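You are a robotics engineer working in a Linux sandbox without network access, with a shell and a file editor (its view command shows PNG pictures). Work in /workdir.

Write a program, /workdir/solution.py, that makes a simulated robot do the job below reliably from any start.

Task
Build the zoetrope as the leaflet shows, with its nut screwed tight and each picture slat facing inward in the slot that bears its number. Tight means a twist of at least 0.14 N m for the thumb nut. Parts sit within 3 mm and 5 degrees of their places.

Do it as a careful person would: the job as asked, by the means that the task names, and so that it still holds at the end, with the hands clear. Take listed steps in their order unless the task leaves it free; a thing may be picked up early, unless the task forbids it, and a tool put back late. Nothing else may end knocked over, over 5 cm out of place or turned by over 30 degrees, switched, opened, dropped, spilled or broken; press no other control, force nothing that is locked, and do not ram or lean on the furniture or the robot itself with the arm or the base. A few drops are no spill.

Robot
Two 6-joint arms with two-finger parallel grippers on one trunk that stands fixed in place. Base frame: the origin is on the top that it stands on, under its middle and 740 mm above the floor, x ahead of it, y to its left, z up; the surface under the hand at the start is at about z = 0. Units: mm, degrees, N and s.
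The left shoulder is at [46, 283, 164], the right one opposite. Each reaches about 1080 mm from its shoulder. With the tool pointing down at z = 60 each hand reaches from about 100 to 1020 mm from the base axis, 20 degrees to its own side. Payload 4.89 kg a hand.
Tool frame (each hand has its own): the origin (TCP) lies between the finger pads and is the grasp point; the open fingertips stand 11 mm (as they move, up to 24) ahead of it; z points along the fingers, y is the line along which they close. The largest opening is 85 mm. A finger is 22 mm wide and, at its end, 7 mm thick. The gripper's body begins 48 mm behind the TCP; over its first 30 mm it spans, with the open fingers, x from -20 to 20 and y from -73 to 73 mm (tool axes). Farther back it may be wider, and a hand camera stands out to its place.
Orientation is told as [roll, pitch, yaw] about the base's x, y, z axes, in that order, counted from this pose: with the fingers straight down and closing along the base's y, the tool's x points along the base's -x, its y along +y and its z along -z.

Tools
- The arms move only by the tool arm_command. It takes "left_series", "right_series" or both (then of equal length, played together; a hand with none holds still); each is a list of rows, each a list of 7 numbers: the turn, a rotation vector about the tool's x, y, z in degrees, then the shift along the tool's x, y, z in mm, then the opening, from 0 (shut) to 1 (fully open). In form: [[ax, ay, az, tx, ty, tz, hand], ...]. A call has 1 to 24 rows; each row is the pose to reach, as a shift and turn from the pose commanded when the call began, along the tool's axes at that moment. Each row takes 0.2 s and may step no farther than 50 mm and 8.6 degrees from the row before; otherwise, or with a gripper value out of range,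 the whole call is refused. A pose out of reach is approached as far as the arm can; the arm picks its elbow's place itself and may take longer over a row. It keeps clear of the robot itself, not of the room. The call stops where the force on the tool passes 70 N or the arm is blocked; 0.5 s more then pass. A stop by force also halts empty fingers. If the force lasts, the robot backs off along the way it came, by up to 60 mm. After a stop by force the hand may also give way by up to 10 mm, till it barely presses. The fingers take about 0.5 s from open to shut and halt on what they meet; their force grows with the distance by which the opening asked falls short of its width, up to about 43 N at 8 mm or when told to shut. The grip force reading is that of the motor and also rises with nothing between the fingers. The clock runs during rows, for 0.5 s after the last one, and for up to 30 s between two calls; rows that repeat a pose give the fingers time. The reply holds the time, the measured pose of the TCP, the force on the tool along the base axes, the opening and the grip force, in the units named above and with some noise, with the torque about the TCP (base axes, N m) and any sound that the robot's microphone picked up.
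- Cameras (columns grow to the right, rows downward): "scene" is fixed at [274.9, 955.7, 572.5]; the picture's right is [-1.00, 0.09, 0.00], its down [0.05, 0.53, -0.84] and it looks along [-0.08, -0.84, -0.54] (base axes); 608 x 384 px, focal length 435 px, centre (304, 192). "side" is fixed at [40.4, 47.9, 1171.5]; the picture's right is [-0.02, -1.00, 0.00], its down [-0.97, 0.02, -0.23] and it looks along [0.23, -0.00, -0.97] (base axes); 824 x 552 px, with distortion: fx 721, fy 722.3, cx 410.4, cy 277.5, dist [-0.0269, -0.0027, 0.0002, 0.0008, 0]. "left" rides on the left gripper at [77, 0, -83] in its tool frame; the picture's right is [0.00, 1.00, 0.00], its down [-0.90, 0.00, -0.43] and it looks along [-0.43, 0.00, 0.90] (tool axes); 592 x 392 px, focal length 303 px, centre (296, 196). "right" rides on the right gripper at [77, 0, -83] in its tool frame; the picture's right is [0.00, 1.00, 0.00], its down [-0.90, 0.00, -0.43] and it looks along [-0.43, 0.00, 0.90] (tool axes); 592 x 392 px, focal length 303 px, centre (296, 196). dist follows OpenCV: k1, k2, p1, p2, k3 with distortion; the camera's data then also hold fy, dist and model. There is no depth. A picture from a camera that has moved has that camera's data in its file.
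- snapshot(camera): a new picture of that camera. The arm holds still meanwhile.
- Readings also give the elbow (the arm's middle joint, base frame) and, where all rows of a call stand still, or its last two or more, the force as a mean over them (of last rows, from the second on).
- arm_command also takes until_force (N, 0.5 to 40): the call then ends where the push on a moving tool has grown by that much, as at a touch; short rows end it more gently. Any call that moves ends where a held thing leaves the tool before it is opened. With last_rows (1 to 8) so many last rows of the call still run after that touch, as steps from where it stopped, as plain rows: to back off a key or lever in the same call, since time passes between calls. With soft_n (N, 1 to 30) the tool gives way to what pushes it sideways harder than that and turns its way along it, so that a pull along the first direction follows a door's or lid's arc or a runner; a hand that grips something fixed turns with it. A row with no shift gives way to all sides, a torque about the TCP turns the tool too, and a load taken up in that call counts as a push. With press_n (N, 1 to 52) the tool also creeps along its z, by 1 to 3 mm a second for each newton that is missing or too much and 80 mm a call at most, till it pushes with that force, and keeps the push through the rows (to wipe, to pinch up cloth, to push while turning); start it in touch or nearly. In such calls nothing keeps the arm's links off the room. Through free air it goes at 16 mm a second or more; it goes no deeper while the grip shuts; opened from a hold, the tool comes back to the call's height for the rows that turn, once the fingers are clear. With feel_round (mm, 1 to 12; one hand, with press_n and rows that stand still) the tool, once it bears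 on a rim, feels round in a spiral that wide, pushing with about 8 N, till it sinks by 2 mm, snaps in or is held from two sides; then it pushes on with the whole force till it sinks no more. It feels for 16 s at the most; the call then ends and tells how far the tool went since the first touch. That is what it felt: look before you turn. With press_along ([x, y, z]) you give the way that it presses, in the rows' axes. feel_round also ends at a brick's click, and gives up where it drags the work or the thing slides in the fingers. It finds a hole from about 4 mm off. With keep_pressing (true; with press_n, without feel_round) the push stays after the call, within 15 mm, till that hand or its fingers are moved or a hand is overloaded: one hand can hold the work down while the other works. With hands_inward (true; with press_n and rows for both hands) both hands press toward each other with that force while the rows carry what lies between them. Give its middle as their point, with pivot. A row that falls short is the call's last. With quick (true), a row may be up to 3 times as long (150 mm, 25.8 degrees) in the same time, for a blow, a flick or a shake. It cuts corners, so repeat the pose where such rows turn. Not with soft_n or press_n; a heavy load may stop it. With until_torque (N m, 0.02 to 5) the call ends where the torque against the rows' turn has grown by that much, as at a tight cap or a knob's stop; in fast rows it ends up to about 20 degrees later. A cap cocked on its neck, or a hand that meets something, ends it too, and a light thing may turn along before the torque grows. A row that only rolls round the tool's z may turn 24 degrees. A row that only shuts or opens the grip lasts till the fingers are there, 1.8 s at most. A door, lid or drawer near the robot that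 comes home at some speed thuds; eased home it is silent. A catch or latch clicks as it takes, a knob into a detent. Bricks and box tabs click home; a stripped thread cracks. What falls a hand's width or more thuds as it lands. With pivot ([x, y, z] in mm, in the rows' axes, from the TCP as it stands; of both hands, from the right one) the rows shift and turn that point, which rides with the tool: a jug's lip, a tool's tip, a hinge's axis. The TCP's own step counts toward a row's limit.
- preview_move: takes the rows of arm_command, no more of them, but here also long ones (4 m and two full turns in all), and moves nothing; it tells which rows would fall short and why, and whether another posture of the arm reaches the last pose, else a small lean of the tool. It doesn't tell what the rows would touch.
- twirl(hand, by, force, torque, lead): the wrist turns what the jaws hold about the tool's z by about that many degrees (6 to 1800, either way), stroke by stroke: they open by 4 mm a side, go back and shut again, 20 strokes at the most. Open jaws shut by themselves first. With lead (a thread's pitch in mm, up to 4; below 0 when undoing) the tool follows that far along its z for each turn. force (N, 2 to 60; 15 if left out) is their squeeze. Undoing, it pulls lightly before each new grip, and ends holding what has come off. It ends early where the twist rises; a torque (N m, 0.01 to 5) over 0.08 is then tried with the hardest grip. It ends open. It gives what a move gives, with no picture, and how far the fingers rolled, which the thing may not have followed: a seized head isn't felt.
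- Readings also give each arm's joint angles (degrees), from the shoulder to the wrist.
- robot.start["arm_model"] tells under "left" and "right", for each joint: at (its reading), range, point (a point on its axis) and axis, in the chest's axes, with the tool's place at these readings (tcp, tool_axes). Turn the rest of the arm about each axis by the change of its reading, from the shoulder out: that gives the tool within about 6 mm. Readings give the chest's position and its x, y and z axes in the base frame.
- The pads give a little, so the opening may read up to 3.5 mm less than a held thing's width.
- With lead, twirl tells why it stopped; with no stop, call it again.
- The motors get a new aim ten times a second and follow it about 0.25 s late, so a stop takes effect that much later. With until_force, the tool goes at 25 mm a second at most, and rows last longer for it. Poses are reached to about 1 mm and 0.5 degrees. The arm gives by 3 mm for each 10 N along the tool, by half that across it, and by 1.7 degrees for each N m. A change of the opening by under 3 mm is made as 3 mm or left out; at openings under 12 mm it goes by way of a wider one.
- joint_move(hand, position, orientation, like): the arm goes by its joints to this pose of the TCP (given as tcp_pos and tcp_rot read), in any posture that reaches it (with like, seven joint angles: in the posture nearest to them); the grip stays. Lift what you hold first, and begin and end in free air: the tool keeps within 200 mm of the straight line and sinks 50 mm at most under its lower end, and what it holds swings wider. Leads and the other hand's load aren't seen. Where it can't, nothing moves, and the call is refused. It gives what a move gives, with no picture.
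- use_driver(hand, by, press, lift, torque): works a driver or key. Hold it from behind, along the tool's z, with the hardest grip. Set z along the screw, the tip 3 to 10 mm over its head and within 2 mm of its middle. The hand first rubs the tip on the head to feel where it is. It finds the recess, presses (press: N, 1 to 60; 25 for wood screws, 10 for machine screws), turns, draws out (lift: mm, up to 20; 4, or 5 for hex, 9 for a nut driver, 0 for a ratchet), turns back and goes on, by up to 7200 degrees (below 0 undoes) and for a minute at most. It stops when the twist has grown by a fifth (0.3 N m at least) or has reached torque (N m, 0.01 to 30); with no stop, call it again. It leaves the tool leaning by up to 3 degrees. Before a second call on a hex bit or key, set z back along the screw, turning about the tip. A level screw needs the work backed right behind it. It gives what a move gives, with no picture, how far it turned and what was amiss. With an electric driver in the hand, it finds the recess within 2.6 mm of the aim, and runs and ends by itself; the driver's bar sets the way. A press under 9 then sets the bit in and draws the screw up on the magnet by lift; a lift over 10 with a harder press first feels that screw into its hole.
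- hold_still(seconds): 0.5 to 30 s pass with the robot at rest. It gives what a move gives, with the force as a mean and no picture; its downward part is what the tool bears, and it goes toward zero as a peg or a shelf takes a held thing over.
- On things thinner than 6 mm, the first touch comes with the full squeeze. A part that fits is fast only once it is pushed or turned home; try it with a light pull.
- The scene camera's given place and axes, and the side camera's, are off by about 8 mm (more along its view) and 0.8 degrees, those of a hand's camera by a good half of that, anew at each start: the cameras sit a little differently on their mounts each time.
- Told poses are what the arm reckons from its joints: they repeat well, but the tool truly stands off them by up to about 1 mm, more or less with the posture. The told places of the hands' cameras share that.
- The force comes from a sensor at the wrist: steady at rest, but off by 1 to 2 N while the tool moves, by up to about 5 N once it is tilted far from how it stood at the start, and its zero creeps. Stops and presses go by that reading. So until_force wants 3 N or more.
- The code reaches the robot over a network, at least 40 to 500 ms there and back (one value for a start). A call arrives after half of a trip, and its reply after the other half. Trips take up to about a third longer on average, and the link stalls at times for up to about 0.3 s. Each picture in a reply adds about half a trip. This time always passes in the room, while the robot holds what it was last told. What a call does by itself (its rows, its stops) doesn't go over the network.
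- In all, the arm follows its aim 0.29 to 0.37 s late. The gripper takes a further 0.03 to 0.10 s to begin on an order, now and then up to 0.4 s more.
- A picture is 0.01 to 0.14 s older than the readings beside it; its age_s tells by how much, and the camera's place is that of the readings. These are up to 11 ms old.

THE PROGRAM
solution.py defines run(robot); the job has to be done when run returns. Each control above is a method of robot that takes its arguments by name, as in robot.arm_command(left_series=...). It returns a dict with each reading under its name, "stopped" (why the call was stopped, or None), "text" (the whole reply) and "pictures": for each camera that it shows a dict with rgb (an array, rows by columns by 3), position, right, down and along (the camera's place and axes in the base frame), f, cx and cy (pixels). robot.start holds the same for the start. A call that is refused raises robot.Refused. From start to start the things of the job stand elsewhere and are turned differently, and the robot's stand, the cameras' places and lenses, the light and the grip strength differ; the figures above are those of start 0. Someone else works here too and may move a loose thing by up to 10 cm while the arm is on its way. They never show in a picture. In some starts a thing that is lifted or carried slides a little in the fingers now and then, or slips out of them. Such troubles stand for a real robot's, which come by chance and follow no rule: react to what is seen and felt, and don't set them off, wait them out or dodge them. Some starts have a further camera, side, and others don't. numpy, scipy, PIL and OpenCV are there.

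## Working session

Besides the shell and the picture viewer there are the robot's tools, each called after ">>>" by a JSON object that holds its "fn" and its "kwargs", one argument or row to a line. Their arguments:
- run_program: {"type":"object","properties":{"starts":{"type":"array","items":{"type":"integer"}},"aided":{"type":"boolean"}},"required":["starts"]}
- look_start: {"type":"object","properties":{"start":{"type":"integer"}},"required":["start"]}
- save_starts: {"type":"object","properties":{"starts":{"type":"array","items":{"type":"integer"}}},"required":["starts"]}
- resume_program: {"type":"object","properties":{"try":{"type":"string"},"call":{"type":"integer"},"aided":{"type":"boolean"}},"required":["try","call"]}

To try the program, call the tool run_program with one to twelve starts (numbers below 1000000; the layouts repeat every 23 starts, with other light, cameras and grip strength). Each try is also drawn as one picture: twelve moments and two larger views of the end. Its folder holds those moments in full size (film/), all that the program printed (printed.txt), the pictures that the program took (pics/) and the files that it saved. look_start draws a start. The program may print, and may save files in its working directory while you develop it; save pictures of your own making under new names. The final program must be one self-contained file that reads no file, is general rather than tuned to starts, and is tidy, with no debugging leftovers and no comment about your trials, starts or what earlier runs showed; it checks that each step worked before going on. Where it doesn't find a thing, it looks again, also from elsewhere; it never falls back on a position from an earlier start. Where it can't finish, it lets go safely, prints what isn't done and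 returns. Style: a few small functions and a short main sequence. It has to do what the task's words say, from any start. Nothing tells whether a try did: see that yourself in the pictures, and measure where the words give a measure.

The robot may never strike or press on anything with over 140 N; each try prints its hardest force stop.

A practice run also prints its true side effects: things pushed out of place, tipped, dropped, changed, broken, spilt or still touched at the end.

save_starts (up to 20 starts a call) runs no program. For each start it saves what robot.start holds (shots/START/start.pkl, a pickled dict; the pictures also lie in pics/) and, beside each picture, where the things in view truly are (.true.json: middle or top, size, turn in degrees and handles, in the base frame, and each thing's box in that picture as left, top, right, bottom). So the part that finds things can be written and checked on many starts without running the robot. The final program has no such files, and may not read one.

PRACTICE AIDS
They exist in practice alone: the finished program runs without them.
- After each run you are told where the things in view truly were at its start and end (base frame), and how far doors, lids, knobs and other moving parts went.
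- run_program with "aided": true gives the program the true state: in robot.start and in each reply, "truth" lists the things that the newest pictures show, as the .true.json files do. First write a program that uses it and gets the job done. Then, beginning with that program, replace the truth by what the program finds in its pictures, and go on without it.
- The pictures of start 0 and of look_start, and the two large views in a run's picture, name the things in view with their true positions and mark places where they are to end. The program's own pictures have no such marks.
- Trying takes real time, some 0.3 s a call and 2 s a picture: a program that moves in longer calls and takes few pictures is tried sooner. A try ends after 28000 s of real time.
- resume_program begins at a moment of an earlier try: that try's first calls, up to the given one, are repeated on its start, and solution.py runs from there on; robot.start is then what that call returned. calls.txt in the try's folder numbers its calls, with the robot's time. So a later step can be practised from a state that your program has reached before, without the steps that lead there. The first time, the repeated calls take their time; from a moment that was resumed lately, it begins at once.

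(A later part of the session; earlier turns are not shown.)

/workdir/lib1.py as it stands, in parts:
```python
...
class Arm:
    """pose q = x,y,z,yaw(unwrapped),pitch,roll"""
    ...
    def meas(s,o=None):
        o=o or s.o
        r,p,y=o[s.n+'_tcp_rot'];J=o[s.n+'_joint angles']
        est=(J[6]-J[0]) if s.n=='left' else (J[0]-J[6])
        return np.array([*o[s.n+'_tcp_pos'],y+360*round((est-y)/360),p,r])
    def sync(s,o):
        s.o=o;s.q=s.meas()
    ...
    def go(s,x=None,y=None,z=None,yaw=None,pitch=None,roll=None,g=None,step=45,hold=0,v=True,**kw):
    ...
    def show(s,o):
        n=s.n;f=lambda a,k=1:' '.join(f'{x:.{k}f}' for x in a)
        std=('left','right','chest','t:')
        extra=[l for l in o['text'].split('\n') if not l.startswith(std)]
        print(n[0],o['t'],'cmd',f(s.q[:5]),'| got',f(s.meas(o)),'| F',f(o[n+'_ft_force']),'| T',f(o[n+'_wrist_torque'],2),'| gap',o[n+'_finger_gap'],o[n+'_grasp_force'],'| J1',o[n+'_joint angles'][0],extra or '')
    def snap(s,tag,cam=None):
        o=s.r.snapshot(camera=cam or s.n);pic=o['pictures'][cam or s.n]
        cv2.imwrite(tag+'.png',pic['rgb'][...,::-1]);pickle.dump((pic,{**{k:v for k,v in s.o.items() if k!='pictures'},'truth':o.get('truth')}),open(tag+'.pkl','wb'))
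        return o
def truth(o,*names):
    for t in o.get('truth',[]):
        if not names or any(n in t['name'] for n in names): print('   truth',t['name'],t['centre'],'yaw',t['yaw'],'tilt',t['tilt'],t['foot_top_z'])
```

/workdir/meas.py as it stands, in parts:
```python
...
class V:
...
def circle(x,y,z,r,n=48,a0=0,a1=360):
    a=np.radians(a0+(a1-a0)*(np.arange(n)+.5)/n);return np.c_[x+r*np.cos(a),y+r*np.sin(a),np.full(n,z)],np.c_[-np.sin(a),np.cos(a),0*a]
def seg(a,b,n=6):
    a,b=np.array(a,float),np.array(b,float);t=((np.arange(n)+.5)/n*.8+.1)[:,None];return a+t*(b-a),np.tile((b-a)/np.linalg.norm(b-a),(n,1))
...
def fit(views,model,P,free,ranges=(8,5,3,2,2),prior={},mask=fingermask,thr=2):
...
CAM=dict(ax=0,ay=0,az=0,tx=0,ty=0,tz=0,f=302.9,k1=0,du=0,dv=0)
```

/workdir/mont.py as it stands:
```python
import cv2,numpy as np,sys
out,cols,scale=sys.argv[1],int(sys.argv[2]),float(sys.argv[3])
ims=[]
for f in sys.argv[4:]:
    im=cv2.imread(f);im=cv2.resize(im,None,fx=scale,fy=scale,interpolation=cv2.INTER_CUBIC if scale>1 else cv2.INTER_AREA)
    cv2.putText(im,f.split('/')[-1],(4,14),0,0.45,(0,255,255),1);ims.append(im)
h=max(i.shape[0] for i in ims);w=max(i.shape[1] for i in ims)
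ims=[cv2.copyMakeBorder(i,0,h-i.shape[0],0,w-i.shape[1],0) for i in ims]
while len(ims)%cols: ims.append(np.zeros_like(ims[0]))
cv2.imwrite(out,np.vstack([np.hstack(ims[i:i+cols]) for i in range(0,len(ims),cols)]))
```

View /workdir/v/a.png

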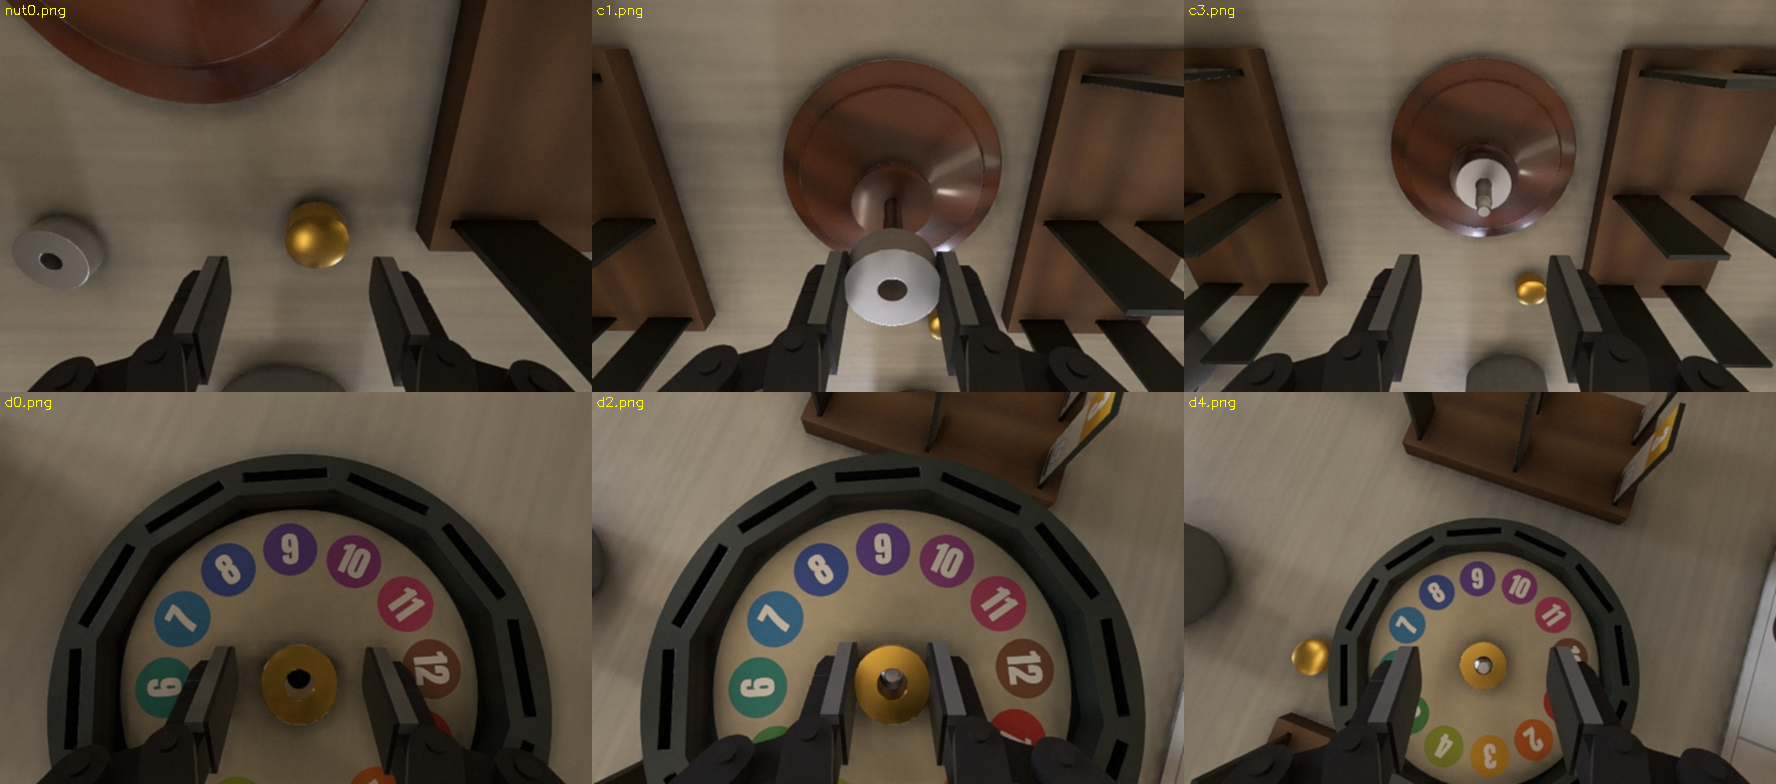

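```bash
cd /workdir; cat lib1.py > solution.py; cat >> solution.py <<'E'
def run(robot):
    o=robot.hold_still(seconds=0.5);robot.start.update(o)
    L,R=Arm(robot,'left'),Arm(robot,'right')
    L.go(z=200,v=False);L.go(200,0,200,-90,0,0,v=False)
    L.go(157.6,-18.5,200,-90,g=48,v=False);L.go(z=130,v=False)
    L.go(z=60,hold=2);L.snap('n0')
    L.go(z=24.5,hold=2,until_force=5);L.snap('n1');L.go(g=0,hold=4);L.go(z=60);truth(L.snap('n2'),'nut')
    L.go(z=150,v=False);L.go(294.0,30.6,150,-45,v=False);L.go(z=129,hold=2);truth(L.snap('n3'),'nut');L.snap('n3s','scene')
    L.go(z=110,until_force=4,step=3);truth(L.snap('n4'),'nut')
    for k in range(3):
        o=robot.twirl(hand='left',by=720,lead=1.25,force=20,torque=0.2);L.sync(o);L.show(o);truth(L.snap(f'n5{k}'),'nut','foot','drum')
        if o['stopped']: break
    L.go(g=50,hold=2);L.go(z=180);truth(L.snap('n6'),'nut','foot','drum')
E
```

```text
(no output)
```

>>> {"fn": "resume_program", "kwargs": {
  "try": "005_start0",
  "call": 40,
  "aided": true
}}

```text
start 0: the program ran to its end; ended at 96 s after 24 calls; force stops 0; side effects: none; picture: runs/006_start0/film.png
truly, at the start (base frame, mm): zoetrope foot middle [294.0, 30.0, 50.0], turned -105.0 degrees; steel collar middle [145.0, 112.0, 7.0], turned -75.0 degrees; slotted drum middle [313.0, 429.0, 13.0], turned -96.0 degrees; picture slat middle [265.0, -96.0, 53.0], turned -90.0 degrees; picture slat middle [170.0, 216.0, 53.0], turned -90.0 degrees; picture slat middle [360.0, 216.0, 53.0], turned -90.0 degrees; picture slat middle [170.0, -96.0, 53.0], turned -90.0 degrees; picture slat middle [265.0, 216.0, 53.0], turned -90.0 degrees; picture slat middle [360.0, -96.0, 53.0], turned -90.0 degrees; picture slat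 middle [170.0, 280.0, 53.0], turned -90.0 degrees; picture slat middle [265.0, -160.0, 53.0], turned -90.0 degrees; picture slat middle [360.0, -160.0, 53.0], turned -90.0 degrees; picture slat middle [265.0, 280.0, 53.0], turned -90.0 degrees; picture slat middle [170.0, -160.0, 53.0], turned -90.0 degrees; picture slat middle [360.0, 280.0, 53.0], turned -90.0 degrees; red hoop middle [286.0, -341.0, 10.0], turned -62.0 degrees
truly, at the end (base frame, mm): zoetrope foot middle [294.0, 30.0, 50.0], turned -105.0 degrees; steel collar middle [295.0, 30.0, 57.0], turned -75.0 degrees; slotted drum middle [295.0, 30.0, 77.0], turned -96.0 degrees; picture slat middle [265.0, -96.0, 53.0], turned -90.0 degrees; picture slat middle [170.0, 216.0, 53.0], turned -90.0 degrees; picture slat middle [360.0, 216.0, 53.0], turned -90.0 degrees; picture slat middle [170.0, -96.0, 53.0], turned -90.0 degrees; picture slat middle [265.0, 216.0, 53.0], turned -90.0 degrees; picture slat middle [360.0, -96.0, 53.0], turned -90.0 degrees; picture slat middle [170.0, 280.0, 53.0], turned -90.0 degrees; picture slat middle [265.0, -160.0, 53.0], turned -90.0 degrees; picture slat middle [360.0, -160.0, 53.0], turned -90.0 degrees; picture slat middle [265.0, 280.0, 53.0], turned -90.0 degrees; picture slat middle [170.0, -160.0, 53.0], turned -90.0 degrees; picture slat middle [360.0, 280.0, 53.0], turned -90.0 degrees; red hoop middle [286.0, -341.0, 10.0], turned -62.0 degrees
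l 74.5 cmd 157.6 -18.5 60.0 -90.0 0.0 | got 157.2 -17.7 60.4 -90.1 0.0 0.1 | F -0.2 0.0 0.3 | T -0.01 -0.03 0.01 | gap 47.2 0.5 | J1 60.1 
l 76.5 cmd 157.6 -18.5 24.5 -90.0 0.0 | got 157.0 -17.9 57.6 -90.1 0.1 0.3 | F -1.1 -0.1 0.9 | T 0.03 -0.12 0.03 | gap 47.2 0.1 | J1 60.3 ["stopped in row 1 (left hand): the force on the tool changed by as much as was asked; the commanded pose now lies on the row's line, as far along as the tool got"]
l 79.2 cmd 157.0 -17.9 57.6 -90.1 0.1 | got 157.4 -18.1 58.1 -90.1 0.0 0.2 | F -0.3 0.0 0.3 | T 0.03 -0.03 0.02 | gap 0.0 34.7 | J1 60.2 
l 80.3 cmd 157.0 -17.9 60.0 -90.1 0.1 | got 157.4 -18.1 59.7 -90.1 0.0 0.2 | F 0.0 -0.3 -0.1 | T 0.05 0.02 0.02 | gap 0.0 34.3 | J1 60.2 
l 85.9 cmd 294.0 30.6 129.0 -45.0 0.1 | got 295.0 30.8 128.8 -45.0 0.3 0.1 | F -0.2 0.1 0.2 | T 0.02 -0.02 0.01 | gap 0.0 34.8 | J1 41.8 
l 88.5 cmd 294.0 30.6 110.0 -45.0 0.1 | got 295.0 30.9 123.0 -45.0 0.3 0.1 | F 0.3 0.1 1.0 | T 0.00 0.04 0.00 | gap 0.0 34.5 | J1 41.8 ["stopped in row 4 (left hand): the force on the tool changed by as much as was asked; the commanded pose now lies on the row's line, as far along as the tool got"]
l 91.5 cmd 294.9 30.9 123.0 -45.0 0.3 | got 294.9 30.9 123.0 -45.0 0.3 0.1 | F 0.1 0.1 0.3 | T 0.00 0.03 0.01 | gap 0.0 34.8 | J1 41.8 ['fingers rolled: 0.0', 'strokes: 0', 'stopped: the jaws are shut, and hold nothing']
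   truth zoetrope foot [294.0, 30.0, 50.0] yaw -105.0 tilt 0 [0.0, 100.0]
   truth slotted drum [295.0, 30.0, 77.0] yaw -96.0 tilt 0 [64.0, 90.0]
l 93.9 cmd 294.9 30.9 123.0 -45.0 0.3 | got 295.0 30.9 123.1 -45.0 0.3 0.1 | F -0.3 0.1 0.1 | T -0.03 -0.01 0.00 | gap 50.4 0.2 | J1 41.8 
l 95.3 cmd 294.9 30.9 180.0 -45.0 0.3 | got 294.9 30.8 181.1 -45.0 0.2 0.1 | F -0.2 0.3 0.2 | T -0.05 -0.02 -0.01 | gap 50.4 0.0 | J1 41.8 
   truth zoetrope foot [294.0, 30.0, 50.0] yaw -105.0 tilt 0 [0.0, 100.0]
   truth slotted drum [295.0, 30.0, 77.0] yaw -96.0 tilt 0 [64.0, 90.0]
```

```bash
cd /workdir; sed -i 's/L.go(157.6,-18.5,200,-90,g=48,v=False)/L.go(157.6,-18.5,200,-145,g=44,v=False)/' solution.py
```

```text
(no output)
```

>>> {"fn": "resume_program", "kwargs": {
  "try": "005_start0",
  "call": 40,
  "aided": true
}}

```text
start 0: the program ran to its end; ended at 260 s after 28 calls; force stops 0; side effects: none; picture: runs/007_start0/film.png
truly, at the start (base frame, mm): zoetrope foot middle [294.0, 30.0, 50.0], turned -105.0 degrees; steel collar middle [145.0, 112.0, 7.0], turned -75.0 degrees; slotted drum middle [313.0, 429.0, 13.0], turned -96.0 degrees; picture slat middle [265.0, -96.0, 53.0], turned -90.0 degrees; picture slat middle [170.0, 216.0, 53.0], turned -90.0 degrees; picture slat middle [360.0, 216.0, 53.0], turned -90.0 degrees; picture slat middle [170.0, -96.0, 53.0], turned -90.0 degrees; picture slat middle [265.0, 216.0, 53.0], turned -90.0 degrees; picture slat middle [360.0, -96.0, 53.0], turned -90.0 degrees; picture slat middle [170.0, 280.0, 53.0], turned -90.0 degrees; picture slat middle [265.0, -160.0, 53.0], turned -90.0 degrees; picture slat middle [360.0, -160.0, 53.0], turned -90.0 degrees; picture slat middle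 [265.0, 280.0, 53.0], turned -90.0 degrees; picture slat middle [170.0, -160.0, 53.0], turned -90.0 degrees; picture slat middle [360.0, 280.0, 53.0], turned -90.0 degrees; red hoop middle [286.0, -341.0, 10.0], turned -62.0 degrees
truly, at the end (base frame, mm): zoetrope foot middle [294.0, 31.0, 50.0], turned -105.0 degrees; slotted drum middle [293.0, 31.0, 77.0], turned -96.0 degrees; picture slat middle [265.0, -96.0, 53.0], turned -90.0 degrees; picture slat middle [170.0, 216.0, 53.0], turned -90.0 degrees; picture slat middle [360.0, 216.0, 53.0], turned -90.0 degrees; picture slat middle [170.0, -96.0, 53.0], turned -90.0 degrees; picture slat middle [265.0, 216.0, 53.0], turned -90.0 degrees; picture slat middle [360.0, -96.0, 53.0], turned -90.0 degrees; picture slat middle [170.0, 280.0, 53.0], turned -90.0 degrees; picture slat middle [265.0, -160.0, 53.0], turned -90.0 degrees; picture slat middle [360.0, -160.0, 53.0], turned -90.0 degrees; picture slat middle [265.0, 280.0, 53.0], turned -90.0 degrees; picture slat middle [170.0, -160.0, 53.0], turned -90.0 degrees; picture slat middle [360.0, 280.0, 53.0], turned -90.0 degrees; red hoop middle [286.0, -341.0, 10.0], turned -62.0 degrees; thumb nut middle [294.0, 31.0, 100.0], turned 178.0 degrees
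8.1 59.8 -145.1 0.2 -0.2 | F -0.4 0.2 -0.7 | T -0.03 -0.04 0.01 | gap 30.0 42.5 | J1 60.2 
   truth thumb nut [158.0, -18.0, 45.0] yaw 68.0 tilt 0 [35.0, 54.0]
l 89.5 cmd 294.0 30.6 129.0 -45.0 0.0 | got 293.8 31.0 129.4 -44.9 0.1 -0.1 | F -0.1 -0.2 -0.3 | T 0.02 0.01 0.02 | gap 30.0 43.2 | J1 41.8 
   truth thumb nut [293.0, 31.0, 114.0] yaw 169.0 tilt 0 [105.0, 124.0]
l 92.3 cmd 294.0 30.6 110.0 -45.0 0.0 | got 293.8 30.5 122.2 -44.9 0.1 0.0 | F 0.1 0.0 0.7 | T 0.00 0.00 0.01 | gap 29.6 42.5 | J1 41.9 ["stopped in row 4 (left hand): the force on the tool changed by as much as was asked; the commanded pose now lies on the row's line, as far along as the tool got"]
   truth thumb nut [294.0, 30.0, 108.0] yaw 170.0 tilt 0 [98.0, 117.0]
l 144.2 cmd 292.7 31.2 119.5 -44.6 -0.4 | got 292.7 31.2 119.5 -44.6 -0.4 0.4 | F 0.5 0.6 0.3 | T -0.09 0.08 0.02 | gap 44.5 0.1 | J1 42.1 ['fingers rolled: 720.0', 'strokes: 6']
   truth zoetrope foot [294.0, 30.0, 50.0] yaw -106.0 tilt 0 [0.0, 100.0]
   truth slotted drum [294.0, 30.0, 77.0] yaw -96.0 tilt 0 [64.0, 90.0]
   truth thumb nut [294.0, 30.0, 105.0] yaw 172.0 tilt 0 [96.0, 115.0]
l 196.0 cmd 293.8 30.5 116.5 -44.3 -0.4 | got 293.8 30.5 116.5 -44.3 -0.4 1.0 | F 0.4 0.3 -0.2 | T -0.03 0.05 0.02 | gap 44.5 0.0 | J1 42.4 ['fingers rolled: 720.0', 'strokes: 6']
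   truth zoetrope foot [294.0, 30.0, 50.0] yaw -106.0 tilt 0 [0.0, 100.0]
   truth slotted drum [293.0, 31.0, 77.0] yaw -96.0 tilt 0 [64.0, 90.0]
   truth thumb nut [294.0, 30.0, 103.0] yaw 173.0 tilt 0 [93.0, 112.0]
l 255.9 cmd 293.0 31.0 113.6 -44.7 -0.7 | got 293.0 31.0 113.6 -44.7 -0.7 1.0 | F 0.2 0.2 -0.4 | T -0.01 0.05 -0.01 | gap 43.9 0.0 | J1 42.5 ['fingers rolled: 691.0', 'strokes: 7', 'stopped: the twist at the wrist rose to the torque asked for']
   truth zoetrope foot [294.0, 31.0, 50.0] yaw -105.0 tilt 0 [0.0, 100.0]
   truth slotted drum [293.0, 31.0, 77.0] yaw -96.0 tilt 0 [64.0, 90.0]
   truth thumb nut [294.0, 31.0, 100.0] yaw 178.0 tilt 0 [91.0, 110.0]
l 258.1 cmd 293.0 31.0 113.6 -44.7 -0.7 | got 293.0 31.0 113.6 -44.7 -0.7 1.0 | F 0.3 0.5 -0.2 | T -0.05 0.04 -0.01 | gap 50.1 0.0 | J1 42.5 
l 259.5 cmd 293.0 31.0 180.0 -44.7 -0.7 | got 292.7 31.3 180.4 -44.7 -0.8 1.0 | F 0.4 0.4 -0.8 | T -0.05 0.05 0.02 | gap 50.1 0.0 | J1 42.5 
   truth zoetrope foot [294.0, 31.0, 50.0] yaw -105.0 tilt 0 [0.0, 100.0]
   truth slotted drum [293.0, 31.0, 77.0] yaw -96.0 tilt 0 [64.0, 90.0]
   truth thumb nut [294.0, 31.0, 100.0] yaw 178.0 tilt 0 [91.0, 110.0]
```

```bash
cd /workdir; tail -1 runs/007_start0/calls.txt; cat > exp_common.py <<'E'
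C=dict(CAM,ax=.03,ay=-.49,az=-.07,tx=-.39,ty=-6.07,tz=7.1)
def drumm(P,v,k):
    out=[]
    for a in np.radians(P['yaw']-30*np.arange(12)):
        e=np.array([np.cos(a),np.sin(a),0]);t=np.array([-e[1],e[0],0]);c=np.array([P['x'],P['y'],P['z']+19.6])+86.3*e
        out.append((*circle(P['x']+57.25*e[0],P['y']+57.25*e[1],P['z']+6,12.1,16),1))
        cs=[c+2.2*e-18.3*t,c+2.2*e+18.3*t,c-2.2*e+18.3*t,c-2.2*e-18.3*t]
        for i in range(4): out.append((*seg(cs[i],cs[(i+1)%4],6 if i%2==0 else 1),1))
    return out
def seedrum(L,tag,P):
    o=L.snap(tag);truth(o,'drum')
    return fit([V(tag+'.pkl')],drumm,P,['x','y','z','yaw'],(9,5,3,2),mask=lambda u:(u[:,0]<6)|(u[:,0]>585)|(u[:,1]<6)|(u[:,1]>385)|((u[:,1]>240)&(abs(u[:,0]-298)<60)))
def near(o,p):
    for t in o['truth']:
        if 'slat' in t['name'] and np.linalg.norm(np.array(t['centre'][:2])-p[:2])<25: print('   slat',t['centre'],t['yaw'],t['tilt'],t['foot_top_z'])
E
cat lib1.py meas.py exp_common.py > solution.py; cat >> solution.py <<'E'
def run(robot):
    o=robot.hold_still(seconds=0.5);robot.start.update(o)
    L,R=Arm(robot,'left'),Arm(robot,'right')
    L.go(z=230,pitch=0,roll=0,v=False);L.go(265,280,230,90,g=24,v=False);L.go(z=125,hold=2);L.snap('s0')
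    L.go(z=92,hold=2,until_force=5);L.snap('s1');L.go(g=0,hold=4);L.snap('s2');L.go(z=125,step=10);near(L.snap('s3'),L.q)
    P=dict(C,x=294,y=30.5,z=64,yaw=-6.2)
    def slot(P,dr=0,dt=0):
        a=np.radians(P['yaw']-270);e=np.array([np.cos(a),np.sin(a)]);t=np.array([-e[1],e[0]])
        return np.array([P['x']-.4,P['y']+.7])+(86.3+dr)*e+dt*t,P['yaw']
    L.go(z=230,v=False);p,yaw=slot(P);L.go(*p,230,yaw-180+360*0+180,v=False)
    for i,(dr,dt) in enumerate([(0,0),(0.8,0),(-0.8,0),(1.6,0),(-1.6,0),(0,1),(0,-2),(3,0),(0,0)]):
        print('TEST',dr,dt)
        L.go(z=178,v=False,hold=1);P=seedrum(L,f't{i}',P);p,yaw=slot(P,dr,dt)
        L.go(*p,176,yaw,0,0,hold=2);print('   err',(L.meas()[:2]-p).round(2))
        L.go(z=150,until_force=5,step=3);o=L.snap(f'u{i}');near(o,L.q);truth(o,'drum')
    L.go(g=20,hold=3);L.go(z=200);o=L.snap('end');near(o,L.q);truth(o,'drum')
E
```

```text
68 259.8 s snapshot
```

>>> {"fn": "resume_program", "kwargs": {
  "try": "007_start0",
  "call": 68,
  "aided": true
}}

```text
start 0: the program ran to its end; ended at 345 s after 61 calls; force stops 0; side effects: none; picture: runs/008_start0/film.png
truly, at the start (base frame, mm): zoetrope foot middle [294.0, 30.0, 50.0], turned -105.0 degrees; steel collar middle [145.0, 112.0, 7.0], turned -75.0 degrees; slotted drum middle [313.0, 429.0, 13.0], turned -96.0 degrees; picture slat middle [265.0, -96.0, 53.0], turned -90.0 degrees; picture slat middle [170.0, 216.0, 53.0], turned -90.0 degrees; picture slat middle [360.0, 216.0, 53.0], turned -90.0 degrees; picture slat middle [170.0, -96.0, 53.0], turned -90.0 degrees; picture slat middle [265.0, 216.0, 53.0], turned -90.0 degrees; picture slat middle [360.0, -96.0, 53.0], turned -90.0 degrees; picture slat middle [170.0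, 280.0, 53.0], turned -90.0 degrees; picture slat middle [265.0, -160.0, 53.0], turned -90.0 degrees; picture slat middle [360.0, -160.0, 53.0], turned -90.0 degrees; picture slat middle [265.0, 280.0, 53.0], turned -90.0 degrees; picture slat middle [170.0, -160.0, 53.0], turned -90.0 degrees; picture slat middle [360.0, 280.0, 53.0], turned -90.0 degrees; red hoop middle [286.0, -341.0, 10.0], turned -62.0 degrees
truly, at the end (base frame, mm): zoetrope foot middle [294.0, 31.0, 50.0], turned -105.0 degrees; slotted drum middle [293.0, 30.0, 77.0], turned -97.0 degrees; picture slat middle [265.0, -96.0, 53.0], turned -90.0 degrees; picture slat middle [170.0, 216.0, 53.0], turned -90.0 degrees; picture slat middle [360.0, 216.0, 53.0], turned -90.0 degrees; picture slat middle [170.0, -96.0, 53.0], turned -90.0 degrees; picture slat middle [265.0, 216.0, 53.0], turned -90.0 degrees; picture slat middle [360.0, -96.0, 53.0], turned -90.0 degrees; picture slat middle [170.0, 280.0, 53.0], turned -90.0 degrees; picture slat middle [265.0, -160.0, 53.0], turned -90.0 degrees; picture slat middle [360.0, -160.0, 53.0], turned -90.0 degrees; picture slat middle [305.0, 116.0, 118.0], turned 173.0 degrees; picture slat middle [170.0, -160.0, 53.0], turned -90.0 degrees; picture slat middle [360.0, 280.0, 53.0], turned -90.0 degrees; red hoop middle [286.0, -341.0, 10.0], turned -62.0 degrees; thumb nut middle [294.0, 31.0, 100.0], turned 178.0 degrees
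, 90.0]
med [(326, 0.22)]
x=293.32 y=29.79 z=64.08 yaw=-7.37
l 326.6 cmd 306.0 115.8 176.0 -7.4 0.0 | got 305.6 115.2 175.8 -7.5 0.2 -0.3 | F -0.1 -0.2 -0.5 | T 0.02 -0.01 0.02 | gap 4.0 39.1 | J1 30.9 
   err [-0.38 -0.62]
l 328.4 cmd 306.0 115.8 150.0 -7.4 0.0 | got 305.7 115.4 169.8 -7.5 0.1 -0.2 | F 0.1 0.2 1.3 | T -0.02 -0.01 0.03 | gap 4.0 39.1 | J1 30.9 ["stopped in row 5 (left hand): the force on the tool changed by as much as was asked; the commanded pose now lies on the row's line, as far along as the tool got"]
   slat [306.0, 115.0, 130.0] 173.0 0 [82.0, 178.0]
   truth slotted drum [294.0, 30.0, 77.0] yaw -97.0 tilt 1 [62.0, 93.0]
TEST 3 0
   truth slotted drum [293.0, 30.0, 77.0] yaw -97.0 tilt 0 [64.0, 90.0]
med [(328, 0.23)]
x=293.54 y=29.85 z=64.16 yaw=-7.39
l 332.4 cmd 304.6 119.1 176.0 -7.4 0.0 | got 305.1 118.7 175.9 -7.5 0.2 0.2 | F 0.0 -0.6 -0.4 | T 0.08 -0.01 0.01 | gap 4.0 38.2 | J1 30.8 
   err [ 0.47 -0.41]
l 334.2 cmd 304.6 119.1 150.0 -7.4 0.0 | got 305.1 118.9 169.8 -7.5 0.1 0.2 | F 0.2 0.3 1.2 | T -0.02 -0.02 0.01 | gap 4.0 39.1 | J1 30.8 ["stopped in row 4 (left hand): the force on the tool changed by as much as was asked; the commanded pose now lies on the row's line, as far along as the tool got"]
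   slat [306.0, 119.0, 130.0] 172.0 0 [82.0, 177.0]
   truth slotted drum [294.0, 30.0, 77.0] yaw -97.0 tilt 1 [62.0, 93.0]
TEST 0 0
   truth slotted drum [293.0, 30.0, 77.0] yaw -97.0 tilt 0 [64.0, 90.0]
med [(326, 0.22)]
x=293.33 y=29.85 z=64.03 yaw=-7.39
l 338.3 cmd 304.0 116.1 176.0 -7.4 0.0 | got 303.6 115.7 176.1 -7.0 -0.4 0.2 | F 0.4 0.0 -0.5 | T 0.01 0.07 0.01 | gap 4.0 38.5 | J1 31.4 
   err [-0.43 -0.43]
l 341.0 cmd 304.0 116.1 150.0 -7.4 0.0 | got 303.6 115.6 155.9 -7.0 -0.3 0.2 | F 0.2 0.1 1.5 | T 0.02 0.00 0.02 | gap 4.0 38.1 | J1 31.4 ["stopped in row 9 (left hand): the force on the tool changed by as much as was asked; the commanded pose now lies on the row's line, as far along as the tool got"]
   slat [305.0, 116.0, 116.0] 173.0 0 [68.0, 164.0]
   truth slotted drum [293.0, 30.0, 77.0] yaw -97.0 tilt 1 [62.0, 93.0]
l 343.5 cmd 303.6 115.6 155.9 -7.0 -0.3 | got 303.6 115.6 155.9 -7.0 -0.4 0.2 | F 0.0 0.0 0.1 | T 0.00 0.00 0.03 | gap 20.0 0.1 | J1 31.4 
l 344.7 cmd 303.6 115.6 200.0 -7.0 -0.3 | got 303.4 115.8 200.3 -7.0 -0.3 0.1 | F -0.2 -0.6 -0.2 | T 0.09 0.00 -0.01 | gap 20.0 0.1 | J1 31.3 
   slat [305.0, 116.0, 118.0] 173.0 1 [70.0, 165.0]
   truth slotted drum [293.0, 30.0, 77.0] yaw -97.0 tilt 0 [64.0, 90.0]
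```

```bash
cd /workdir; d=runs/008_start0; grep -v "truth\|^med" $d/printed.txt | sed 's/\["stopped in row.*/STOP/; s/| gap.*J1//' | cut -c1-150 | head -58; python3 mont.py v/a.png 3 1 $d/s0.png $d/s1.png $d/s3.png $d/t0.png $d/u0.png $d/end.png
```

```text
l 268.9 cmd 265.0 280.0 125.0 90.0 0.0 | got 264.8 279.6 124.9 89.8 -0.2 -0.2 | F 0.4 -0.1 0.0 | T 0.02 0.08 0.03  2.1 
l 272.1 cmd 265.0 280.0 92.0 90.0 0.0 | got 264.9 279.4 92.4 89.8 -0.2 -0.2 | F 0.3 -0.1 -0.4 | T 0.03 0.06 0.03  2.1 
l 274.8 cmd 265.0 280.0 92.0 90.0 0.0 | got 264.8 279.4 92.4 89.9 -0.2 -0.2 | F -0.1 0.1 -0.3 | T -0.01 0.10 0.04  2.1 
l 277.0 cmd 265.0 280.0 125.0 90.0 0.0 | got 265.0 279.4 124.7 89.8 -0.2 -0.2 | F 0.2 0.3 -0.8 | T 0.00 0.05 0.02  2.1 
   slat [266.0, 280.0, 85.0] -90.0 0 [37.0, 132.0]
TEST 0 0
x=293.20 y=30.53 z=64.02 yaw=-6.05
l 286.6 cmd 301.9 117.0 176.0 -6.0 0.0 | got 302.1 116.8 176.0 -6.1 -0.2 0.0 | F 0.1 -0.1 -0.3 | T 0.04 0.03 0.01  31.2 
   err [ 0.21 -0.24]
l 289.2 cmd 301.9 117.0 150.0 -6.0 0.0 | got 302.1 116.3 155.8 -6.1 -0.2 -0.1 | F 0.5 0.0 0.9 | T -0.06 0.06 0.04  31.3 STOP
   slat [303.0, 116.0, 116.0] 174.0 0 [68.0, 163.0]
TEST 0.8 0
x=293.44 y=30.08 z=63.97 yaw=-6.48
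l 293.3 cmd 302.9 117.3 176.0 -6.5 0.0 | got 303.1 117.8 175.9 -6.6 0.4 0.0 | F 0.1 -0.3 -0.3 | T 0.06 0.03 0.00  30.9 
   err [0.23 0.48]
l 296.0 cmd 302.9 117.3 150.0 -6.5 0.0 | got 303.2 117.3 156.0 -6.6 0.3 -0.1 | F 0.1 -0.5 1.4 | T -0.09 0.01 0.01  30.9 STOP
   slat [304.0, 117.0, 116.0] 173.0 1 [68.0, 164.0]
TEST -0.8 0
x=293.51 y=30.50 z=64.30 yaw=-6.84
l 300.2 cmd 303.3 116.1 176.0 -6.8 0.0 | got 302.9 116.5 175.9 -6.6 -0.2 0.2 | F -0.3 0.6 -0.1 | T -0.07 -0.04 -0.01  31.3 
   err [-0.39  0.41]
l 302.9 cmd 303.3 116.1 150.0 -6.8 0.0 | got 302.9 116.2 156.1 -6.6 -0.3 0.1 | F -0.3 0.0 1.1 | T -0.08 -0.04 0.02  31.3 STOP
   slat [304.0, 116.0, 116.0] 173.0 0 [68.0, 163.0]
TEST 1.6 0
x=293.62 y=30.15 z=63.93 yaw=-7.05
l 307.1 cmd 304.0 118.1 176.0 -7.0 0.0 | got 303.9 118.2 175.9 -7.1 0.3 0.1 | F 0.2 -0.2 -0.4 | T 0.05 0.05 0.02  30.8 
   err [-0.1   0.11]
l 308.8 cmd 304.0 118.1 150.0 -7.0 0.0 | got 304.2 118.3 170.1 -7.1 0.2 0.1 | F -0.5 -0.2 0.7 | T 0.01 -0.10 0.00  30.8 STOP
   slat [305.0, 118.0, 130.0] 173.0 0 [82.0, 178.0]
TEST -1.6 0
x=293.53 y=29.99 z=64.28 yaw=-7.08
l 313.0 cmd 303.6 114.7 176.0 -7.1 0.0 | got 303.9 114.9 175.6 -7.1 -0.2 0.2 | F 0.2 0.0 -0.2 | T 0.01 0.05 0.01  31.5 
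   err [0.33 0.16]
l 315.7 cmd 303.6 114.7 150.0 -7.1 0.0 | got 303.7 115.4 156.1 -7.1 -0.2 0.2 | F -0.3 0.8 1.3 | T -0.02 0.01 0.01  31.4 STOP
   slat [305.0, 115.0, 116.0] 173.0 0 [68.0, 163.0]
TEST 0 1
x=293.26 y=29.75 z=64.06 yaw=-7.52
l 319.9 cmd 303.2 116.1 176.0 -7.5 0.0 | got 302.8 115.8 175.6 -7.5 0.2 -0.3 | F 0.0 -0.1 -0.4 | T 0.02 0.03 0.00  31.1 
   err [-0.36 -0.34]
l 322.5 cmd 303.2 116.1 150.0 -7.5 0.0 | got 303.3 116.6 156.0 -7.5 0.1 -0.2 | F 0.1 0.5 1.0 | T -0.01 -0.05 0.01  31.0 STOP
   slat [304.0, 116.0, 116.0] 173.0 0 [68.0, 164.0]
TEST 0 -2
x=293.32 y=29.79 z=64.08 yaw=-7.37
l 326.6 cmd 306.0 115.8 176.0 -7.4 0.0 | got 305.6 115.2 175.8 -7.5 0.2 -0.3 | F -0.1 -0.2 -0.5 | T 0.02 -0.01 0.02  30.9 
   err [-0.38 -0.62]
l 328.4 cmd 306.0 115.8 150.0 -7.4 0.0 | got 305.7 115.4 169.8 -7.5 0.1 -0.2 | F 0.1 0.2 1.3 | T -0.02 -0.01 0.03  30.9 STOP
   slat [306.0, 115.0, 130.0] 173.0 0 [82.0, 178.0]
TEST 3 0
x=293.54 y=29.85 z=64.16 yaw=-7.39
l 332.4 cmd 304.6 119.1 176.0 -7.4 0.0 | got 305.1 118.7 175.9 -7.5 0.2 0.2 | F 0.0 -0.6 -0.4 | T 0.08 -0.01 0.01  30.8 
   err [ 0.47 -0.41]
l 334.2 cmd 304.6 119.1 150.0 -7.4 0.0 | got 305.1 118.9 169.8 -7.5 0.1 0.2 | F 0.2 0.3 1.2 | T -0.02 -0.02 0.01  30.8 STOP
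   slat [306.0, 119.0, 130.0] 172.0 0 [82.0, 177.0]
TEST 0 0
x=293.33 y=29.85 z=64.03 yaw=-7.39
l 338.3 cmd 304.0 116.1 176.0 -7.4 0.0 | got 303.6 115.7 176.1 -7.0 -0.4 0.2 | F 0.4 0.0 -0.5 | T 0.01 0.07 0.01  31.4 
   err [-0.43 -0.43]
l 341.0 cmd 304.0 116.1 150.0 -7.4 0.0 | got 303.6 115.6 155.9 -7.0 -0.3 0.2 | F 0.2 0.1 1.5 | T 0.02 0.00 0.02  31.4 STOP
```

View /workdir/v/a.png

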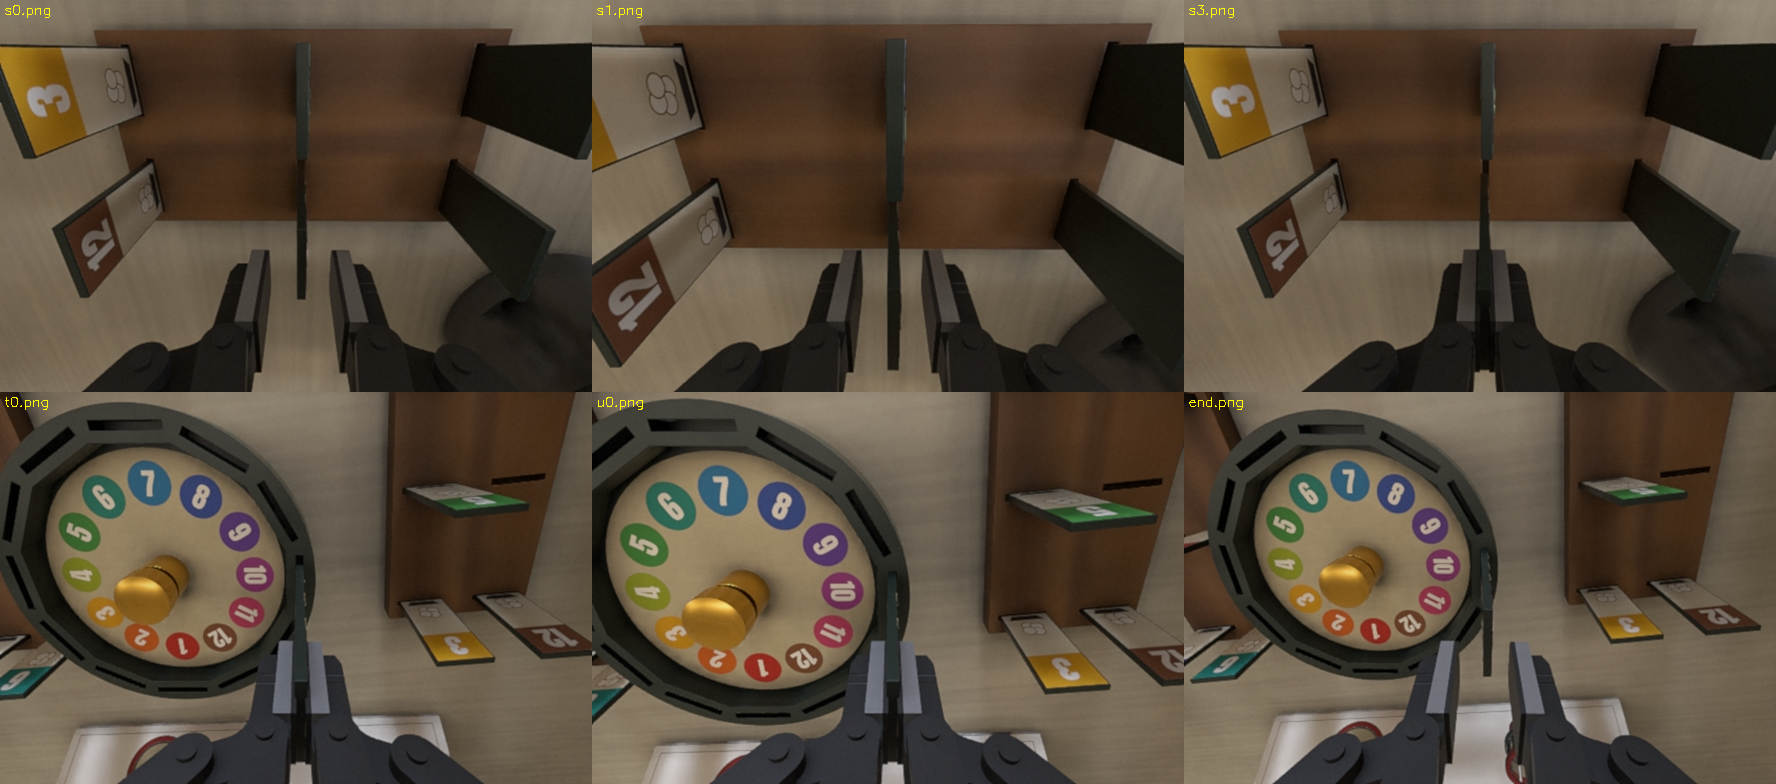

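```bash
cd /workdir; cat lib1.py > solution.py; cat >> solution.py <<'E'
def run(robot):
    L,R=Arm(robot,'left'),Arm(robot,'right')
    L.go(400,280,330,v=False);R.go(400,-250,330,v=False)
    R.go(374.5,-341,150,90,g=45,v=False);R.snap('h0');R.go(z=60,hold=2);R.snap('h1')
    R.go(z=25.5,hold=2,until_force=5);R.go(g=0,hold=4);R.snap('h2');R.go(z=70,step=15,hold=3);truth(R.snap('h3'),'hoop')
    R.go(z=270,v=False);R.go(374.5,-150,270,90,-60,hold=2);truth(R.snap('h4'),'hoop')
    L.go(300,100,305,-90,-65,v=False);L.go(286,-20,305,hold=2);truth(L.snap('h5'),'hoop')
    L.go(230,-45,305,hold=2);L.snap('h6')
    L.go(286,-20,305,-90,-40,hold=2);R.go(pitch=-35);L.snap('h7')
    L.go(300,100,305,v=False);R.go(374.5,-341,200,90,0);R.go(z=40);R.go(z=20,until_force=4);R.go(g=45,hold=3);R.go(z=150);truth(R.snap('h8'),'hoop')
E
```

```text
(no output)
```

>>> {"fn": "run_program", "kwargs": {
  "starts": [0],
  "aided": true
}}

```text
start 0: the program ran to its end; ended at 47 s after 29 calls; force stops 0; side effects: none; picture: runs/009_start0/film.png
truly, at the start (base frame, mm): zoetrope foot middle [294.0, 30.0, 50.0], turned -105.0 degrees; steel collar middle [145.0, 112.0, 7.0], turned -75.0 degrees; slotted drum middle [313.0, 429.0, 13.0], turned -96.0 degrees; picture slat middle [265.0, -96.0, 53.0], turned -90.0 degrees; picture slat middle [170.0, 216.0, 53.0], turned -90.0 degrees; picture slat middle [360.0, 216.0, 53.0], turned -90.0 degrees; picture slat middle [170.0, -96.0, 53.0], turned -90.0 degrees; picture slat middle [265.0, 216.0, 53.0], turned -90.0 degrees; picture slat middle [360.0, -96.0, 53.0], turned -90.0 degrees; picture slat middle [170.0, 280.0, 53.0], turned -90.0 degrees; picture slat middle [265.0, -160.0, 53.0],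 turned -90.0 degrees; picture slat middle [360.0, -160.0, 53.0], turned -90.0 degrees; picture slat middle [265.0, 280.0, 53.0], turned -90.0 degrees; picture slat middle [170.0, -160.0, 53.0], turned -90.0 degrees; picture slat middle [360.0, 280.0, 53.0], turned -90.0 degrees; red hoop middle [286.0, -341.0, 10.0], turned -62.0 degrees
truly, at the end (base frame, mm): zoetrope foot middle [294.0, 30.0, 50.0], turned -105.0 degrees; steel collar middle [145.0, 112.0, 7.0], turned -75.0 degrees; slotted drum middle [313.0, 429.0, 13.0], turned -96.0 degrees; picture slat middle [265.0, -96.0, 53.0], turned -90.0 degrees; picture slat middle [170.0, 216.0, 53.0], turned -90.0 degrees; picture slat middle [360.0, 216.0, 53.0], turned -90.0 degrees; picture slat middle [170.0, -96.0, 53.0], turned -90.0 degrees; picture slat middle [265.0, 216.0, 53.0], turned -90.0 degrees; picture slat middle [360.0, -96.0, 53.0], turned -90.0 degrees; picture slat middle [170.0, 280.0, 53.0], turned -90.0 degrees; picture slat middle [265.0, -160.0, 53.0], turned -90.0 degrees; picture slat middle [360.0, -160.0, 53.0], turned -90.0 degrees; picture slat middle [265.0, 280.0, 53.0], turned -90.0 degrees; picture slat middle [170.0, -160.0, 53.0], turned -90.0 degrees; picture slat middle [360.0, 280.0, 53.0], turned -90.0 degrees; red hoop middle [285.0, -341.0, 10.0], turned -63.0 degrees
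r 9.1 cmd 374.5 -341.0 60.0 90.0 0.0 | got 374.5 -340.9 60.0 90.0 -0.2 0.0 | F 0.1 0.1 0.5 | T -0.01 0.02 0.02 | gap 45.2 0.0 | J1 -10.5 
r 12.3 cmd 374.5 -341.0 25.5 90.0 0.0 | got 374.5 -340.8 25.2 90.0 -0.2 0.0 | F -0.2 0.1 0.6 | T -0.03 -0.03 0.02 | gap 45.2 0.0 | J1 -10.5 
r 14.4 cmd 374.5 -341.0 25.5 90.0 0.0 | got 374.5 -340.7 25.6 90.0 -0.2 -0.2 | F -0.4 0.3 1.8 | T -0.06 -0.14 0.02 | gap 16.4 42.7 | J1 -10.5 
r 17.1 cmd 374.5 -341.0 70.0 90.0 0.0 | got 374.1 -340.5 69.3 90.0 -0.2 -0.1 | F 0.2 0.2 -0.8 | T -0.03 -0.06 0.00 | gap 16.4 42.9 | J1 -10.5 
   truth red hoop [285.0, -340.0, 56.0] yaw -63.0 tilt 1 [43.0, 69.0]
r 22.5 cmd 374.5 -150.0 270.0 90.0 -60.0 | got 374.5 -150.5 269.6 89.8 -60.0 0.1 | F -2.2 -0.4 1.3 | T -0.20 -0.21 -0.26 | gap 16.4 42.9 | J1 -14.0 
   truth red hoop [286.0, -139.0, 263.0] yaw -44.0 tilt 60 [146.0, 381.0]
l 28.8 cmd 286.0 -20.0 305.0 -90.0 -65.0 | got 285.4 -20.3 304.6 -89.6 -64.8 -0.2 | F -0.4 -0.6 2.2 | T 0.36 0.06 0.09 | gap 85.2 0.0 | J1 19.4 
   truth red hoop [286.0, -139.0, 263.0] yaw -44.0 tilt 60 [146.0, 381.0]
l 31.0 cmd 230.0 -45.0 305.0 -90.0 -65.0 | got 229.4 -44.3 305.6 -89.6 -64.8 -0.2 | F 0.2 -0.3 2.4 | T 0.39 0.05 0.01 | gap 85.2 0.0 | J1 28.7 
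l 33.7 cmd 286.0 -20.0 305.0 -90.0 -40.0 | got 286.0 -20.0 305.2 -89.7 -39.8 -0.2 | F -0.4 -0.3 1.8 | T 0.22 0.00 0.07 | gap 85.2 0.1 | J1 30.0 
r 35.4 cmd 374.5 -150.0 270.0 90.0 -35.0 | got 374.8 -150.1 269.8 89.9 -35.0 -0.2 | F -1.8 0.6 0.7 | T -0.17 -0.26 -0.15 | gap 16.4 43.6 | J1 -0.5 
r 39.4 cmd 374.5 -341.0 200.0 90.0 0.0 | got 374.1 -340.8 199.8 90.0 -0.3 0.0 | F 0.1 0.5 -0.3 | T -0.08 -0.05 0.01 | gap 16.4 42.9 | J1 -10.5 
r 41.2 cmd 374.5 -341.0 40.0 90.0 0.0 | got 374.1 -341.3 40.3 90.0 -0.1 0.0 | F -0.4 0.2 -0.1 | T -0.02 -0.13 0.01 | gap 16.4 42.8 | J1 -10.5 
r 43.1 cmd 374.5 -341.0 20.0 90.0 0.0 | got 374.2 -341.3 25.4 90.0 -0.1 -0.1 | F 0.2 -0.6 0.5 | T 0.06 -0.12 0.00 | gap 16.4 42.4 | J1 -10.5 ["stopped in row 1 (right hand): the force on the tool changed by as much as was asked; the commanded pose now lies on the row's line, as far along as the tool got"]
r 45.0 cmd 374.2 -341.3 25.4 90.0 -0.1 | got 374.1 -341.3 25.4 90.0 -0.1 0.0 | F -0.1 -0.6 0.4 | T 0.08 -0.03 0.01 | gap 45.2 0.0 | J1 -10.5 
r 46.6 cmd 374.2 -341.3 150.0 90.0 -0.1 | got 374.0 -341.3 150.1 90.0 -0.1 -0.2 | F 0.0 -0.3 0.0 | T 0.03 -0.02 0.00 | gap 45.2 0.0 | J1 -10.5 
   truth red hoop [285.0, -341.0, 10.0] yaw -63.0 tilt 0 [0.0, 20.0]
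```

```bash
cd /workdir; d=$(ls -d runs/* | tail -1); python3 - <<E
import cv2,numpy as np
ims=[cv2.resize((255*(cv2.imread('$d/'+f+'.png')/255.)**0.6).astype(np.uint8),None,fx=1.6,fy=1.6,interpolation=cv2.INTER_CUBIC) for f in ['h3','h5','h6','h7']]
cv2.imwrite('/workdir/v/a.png',np.vstack([np.hstack(ims[:2]),np.hstack(ims[2:])]))
E
```

```text
(no output)
```

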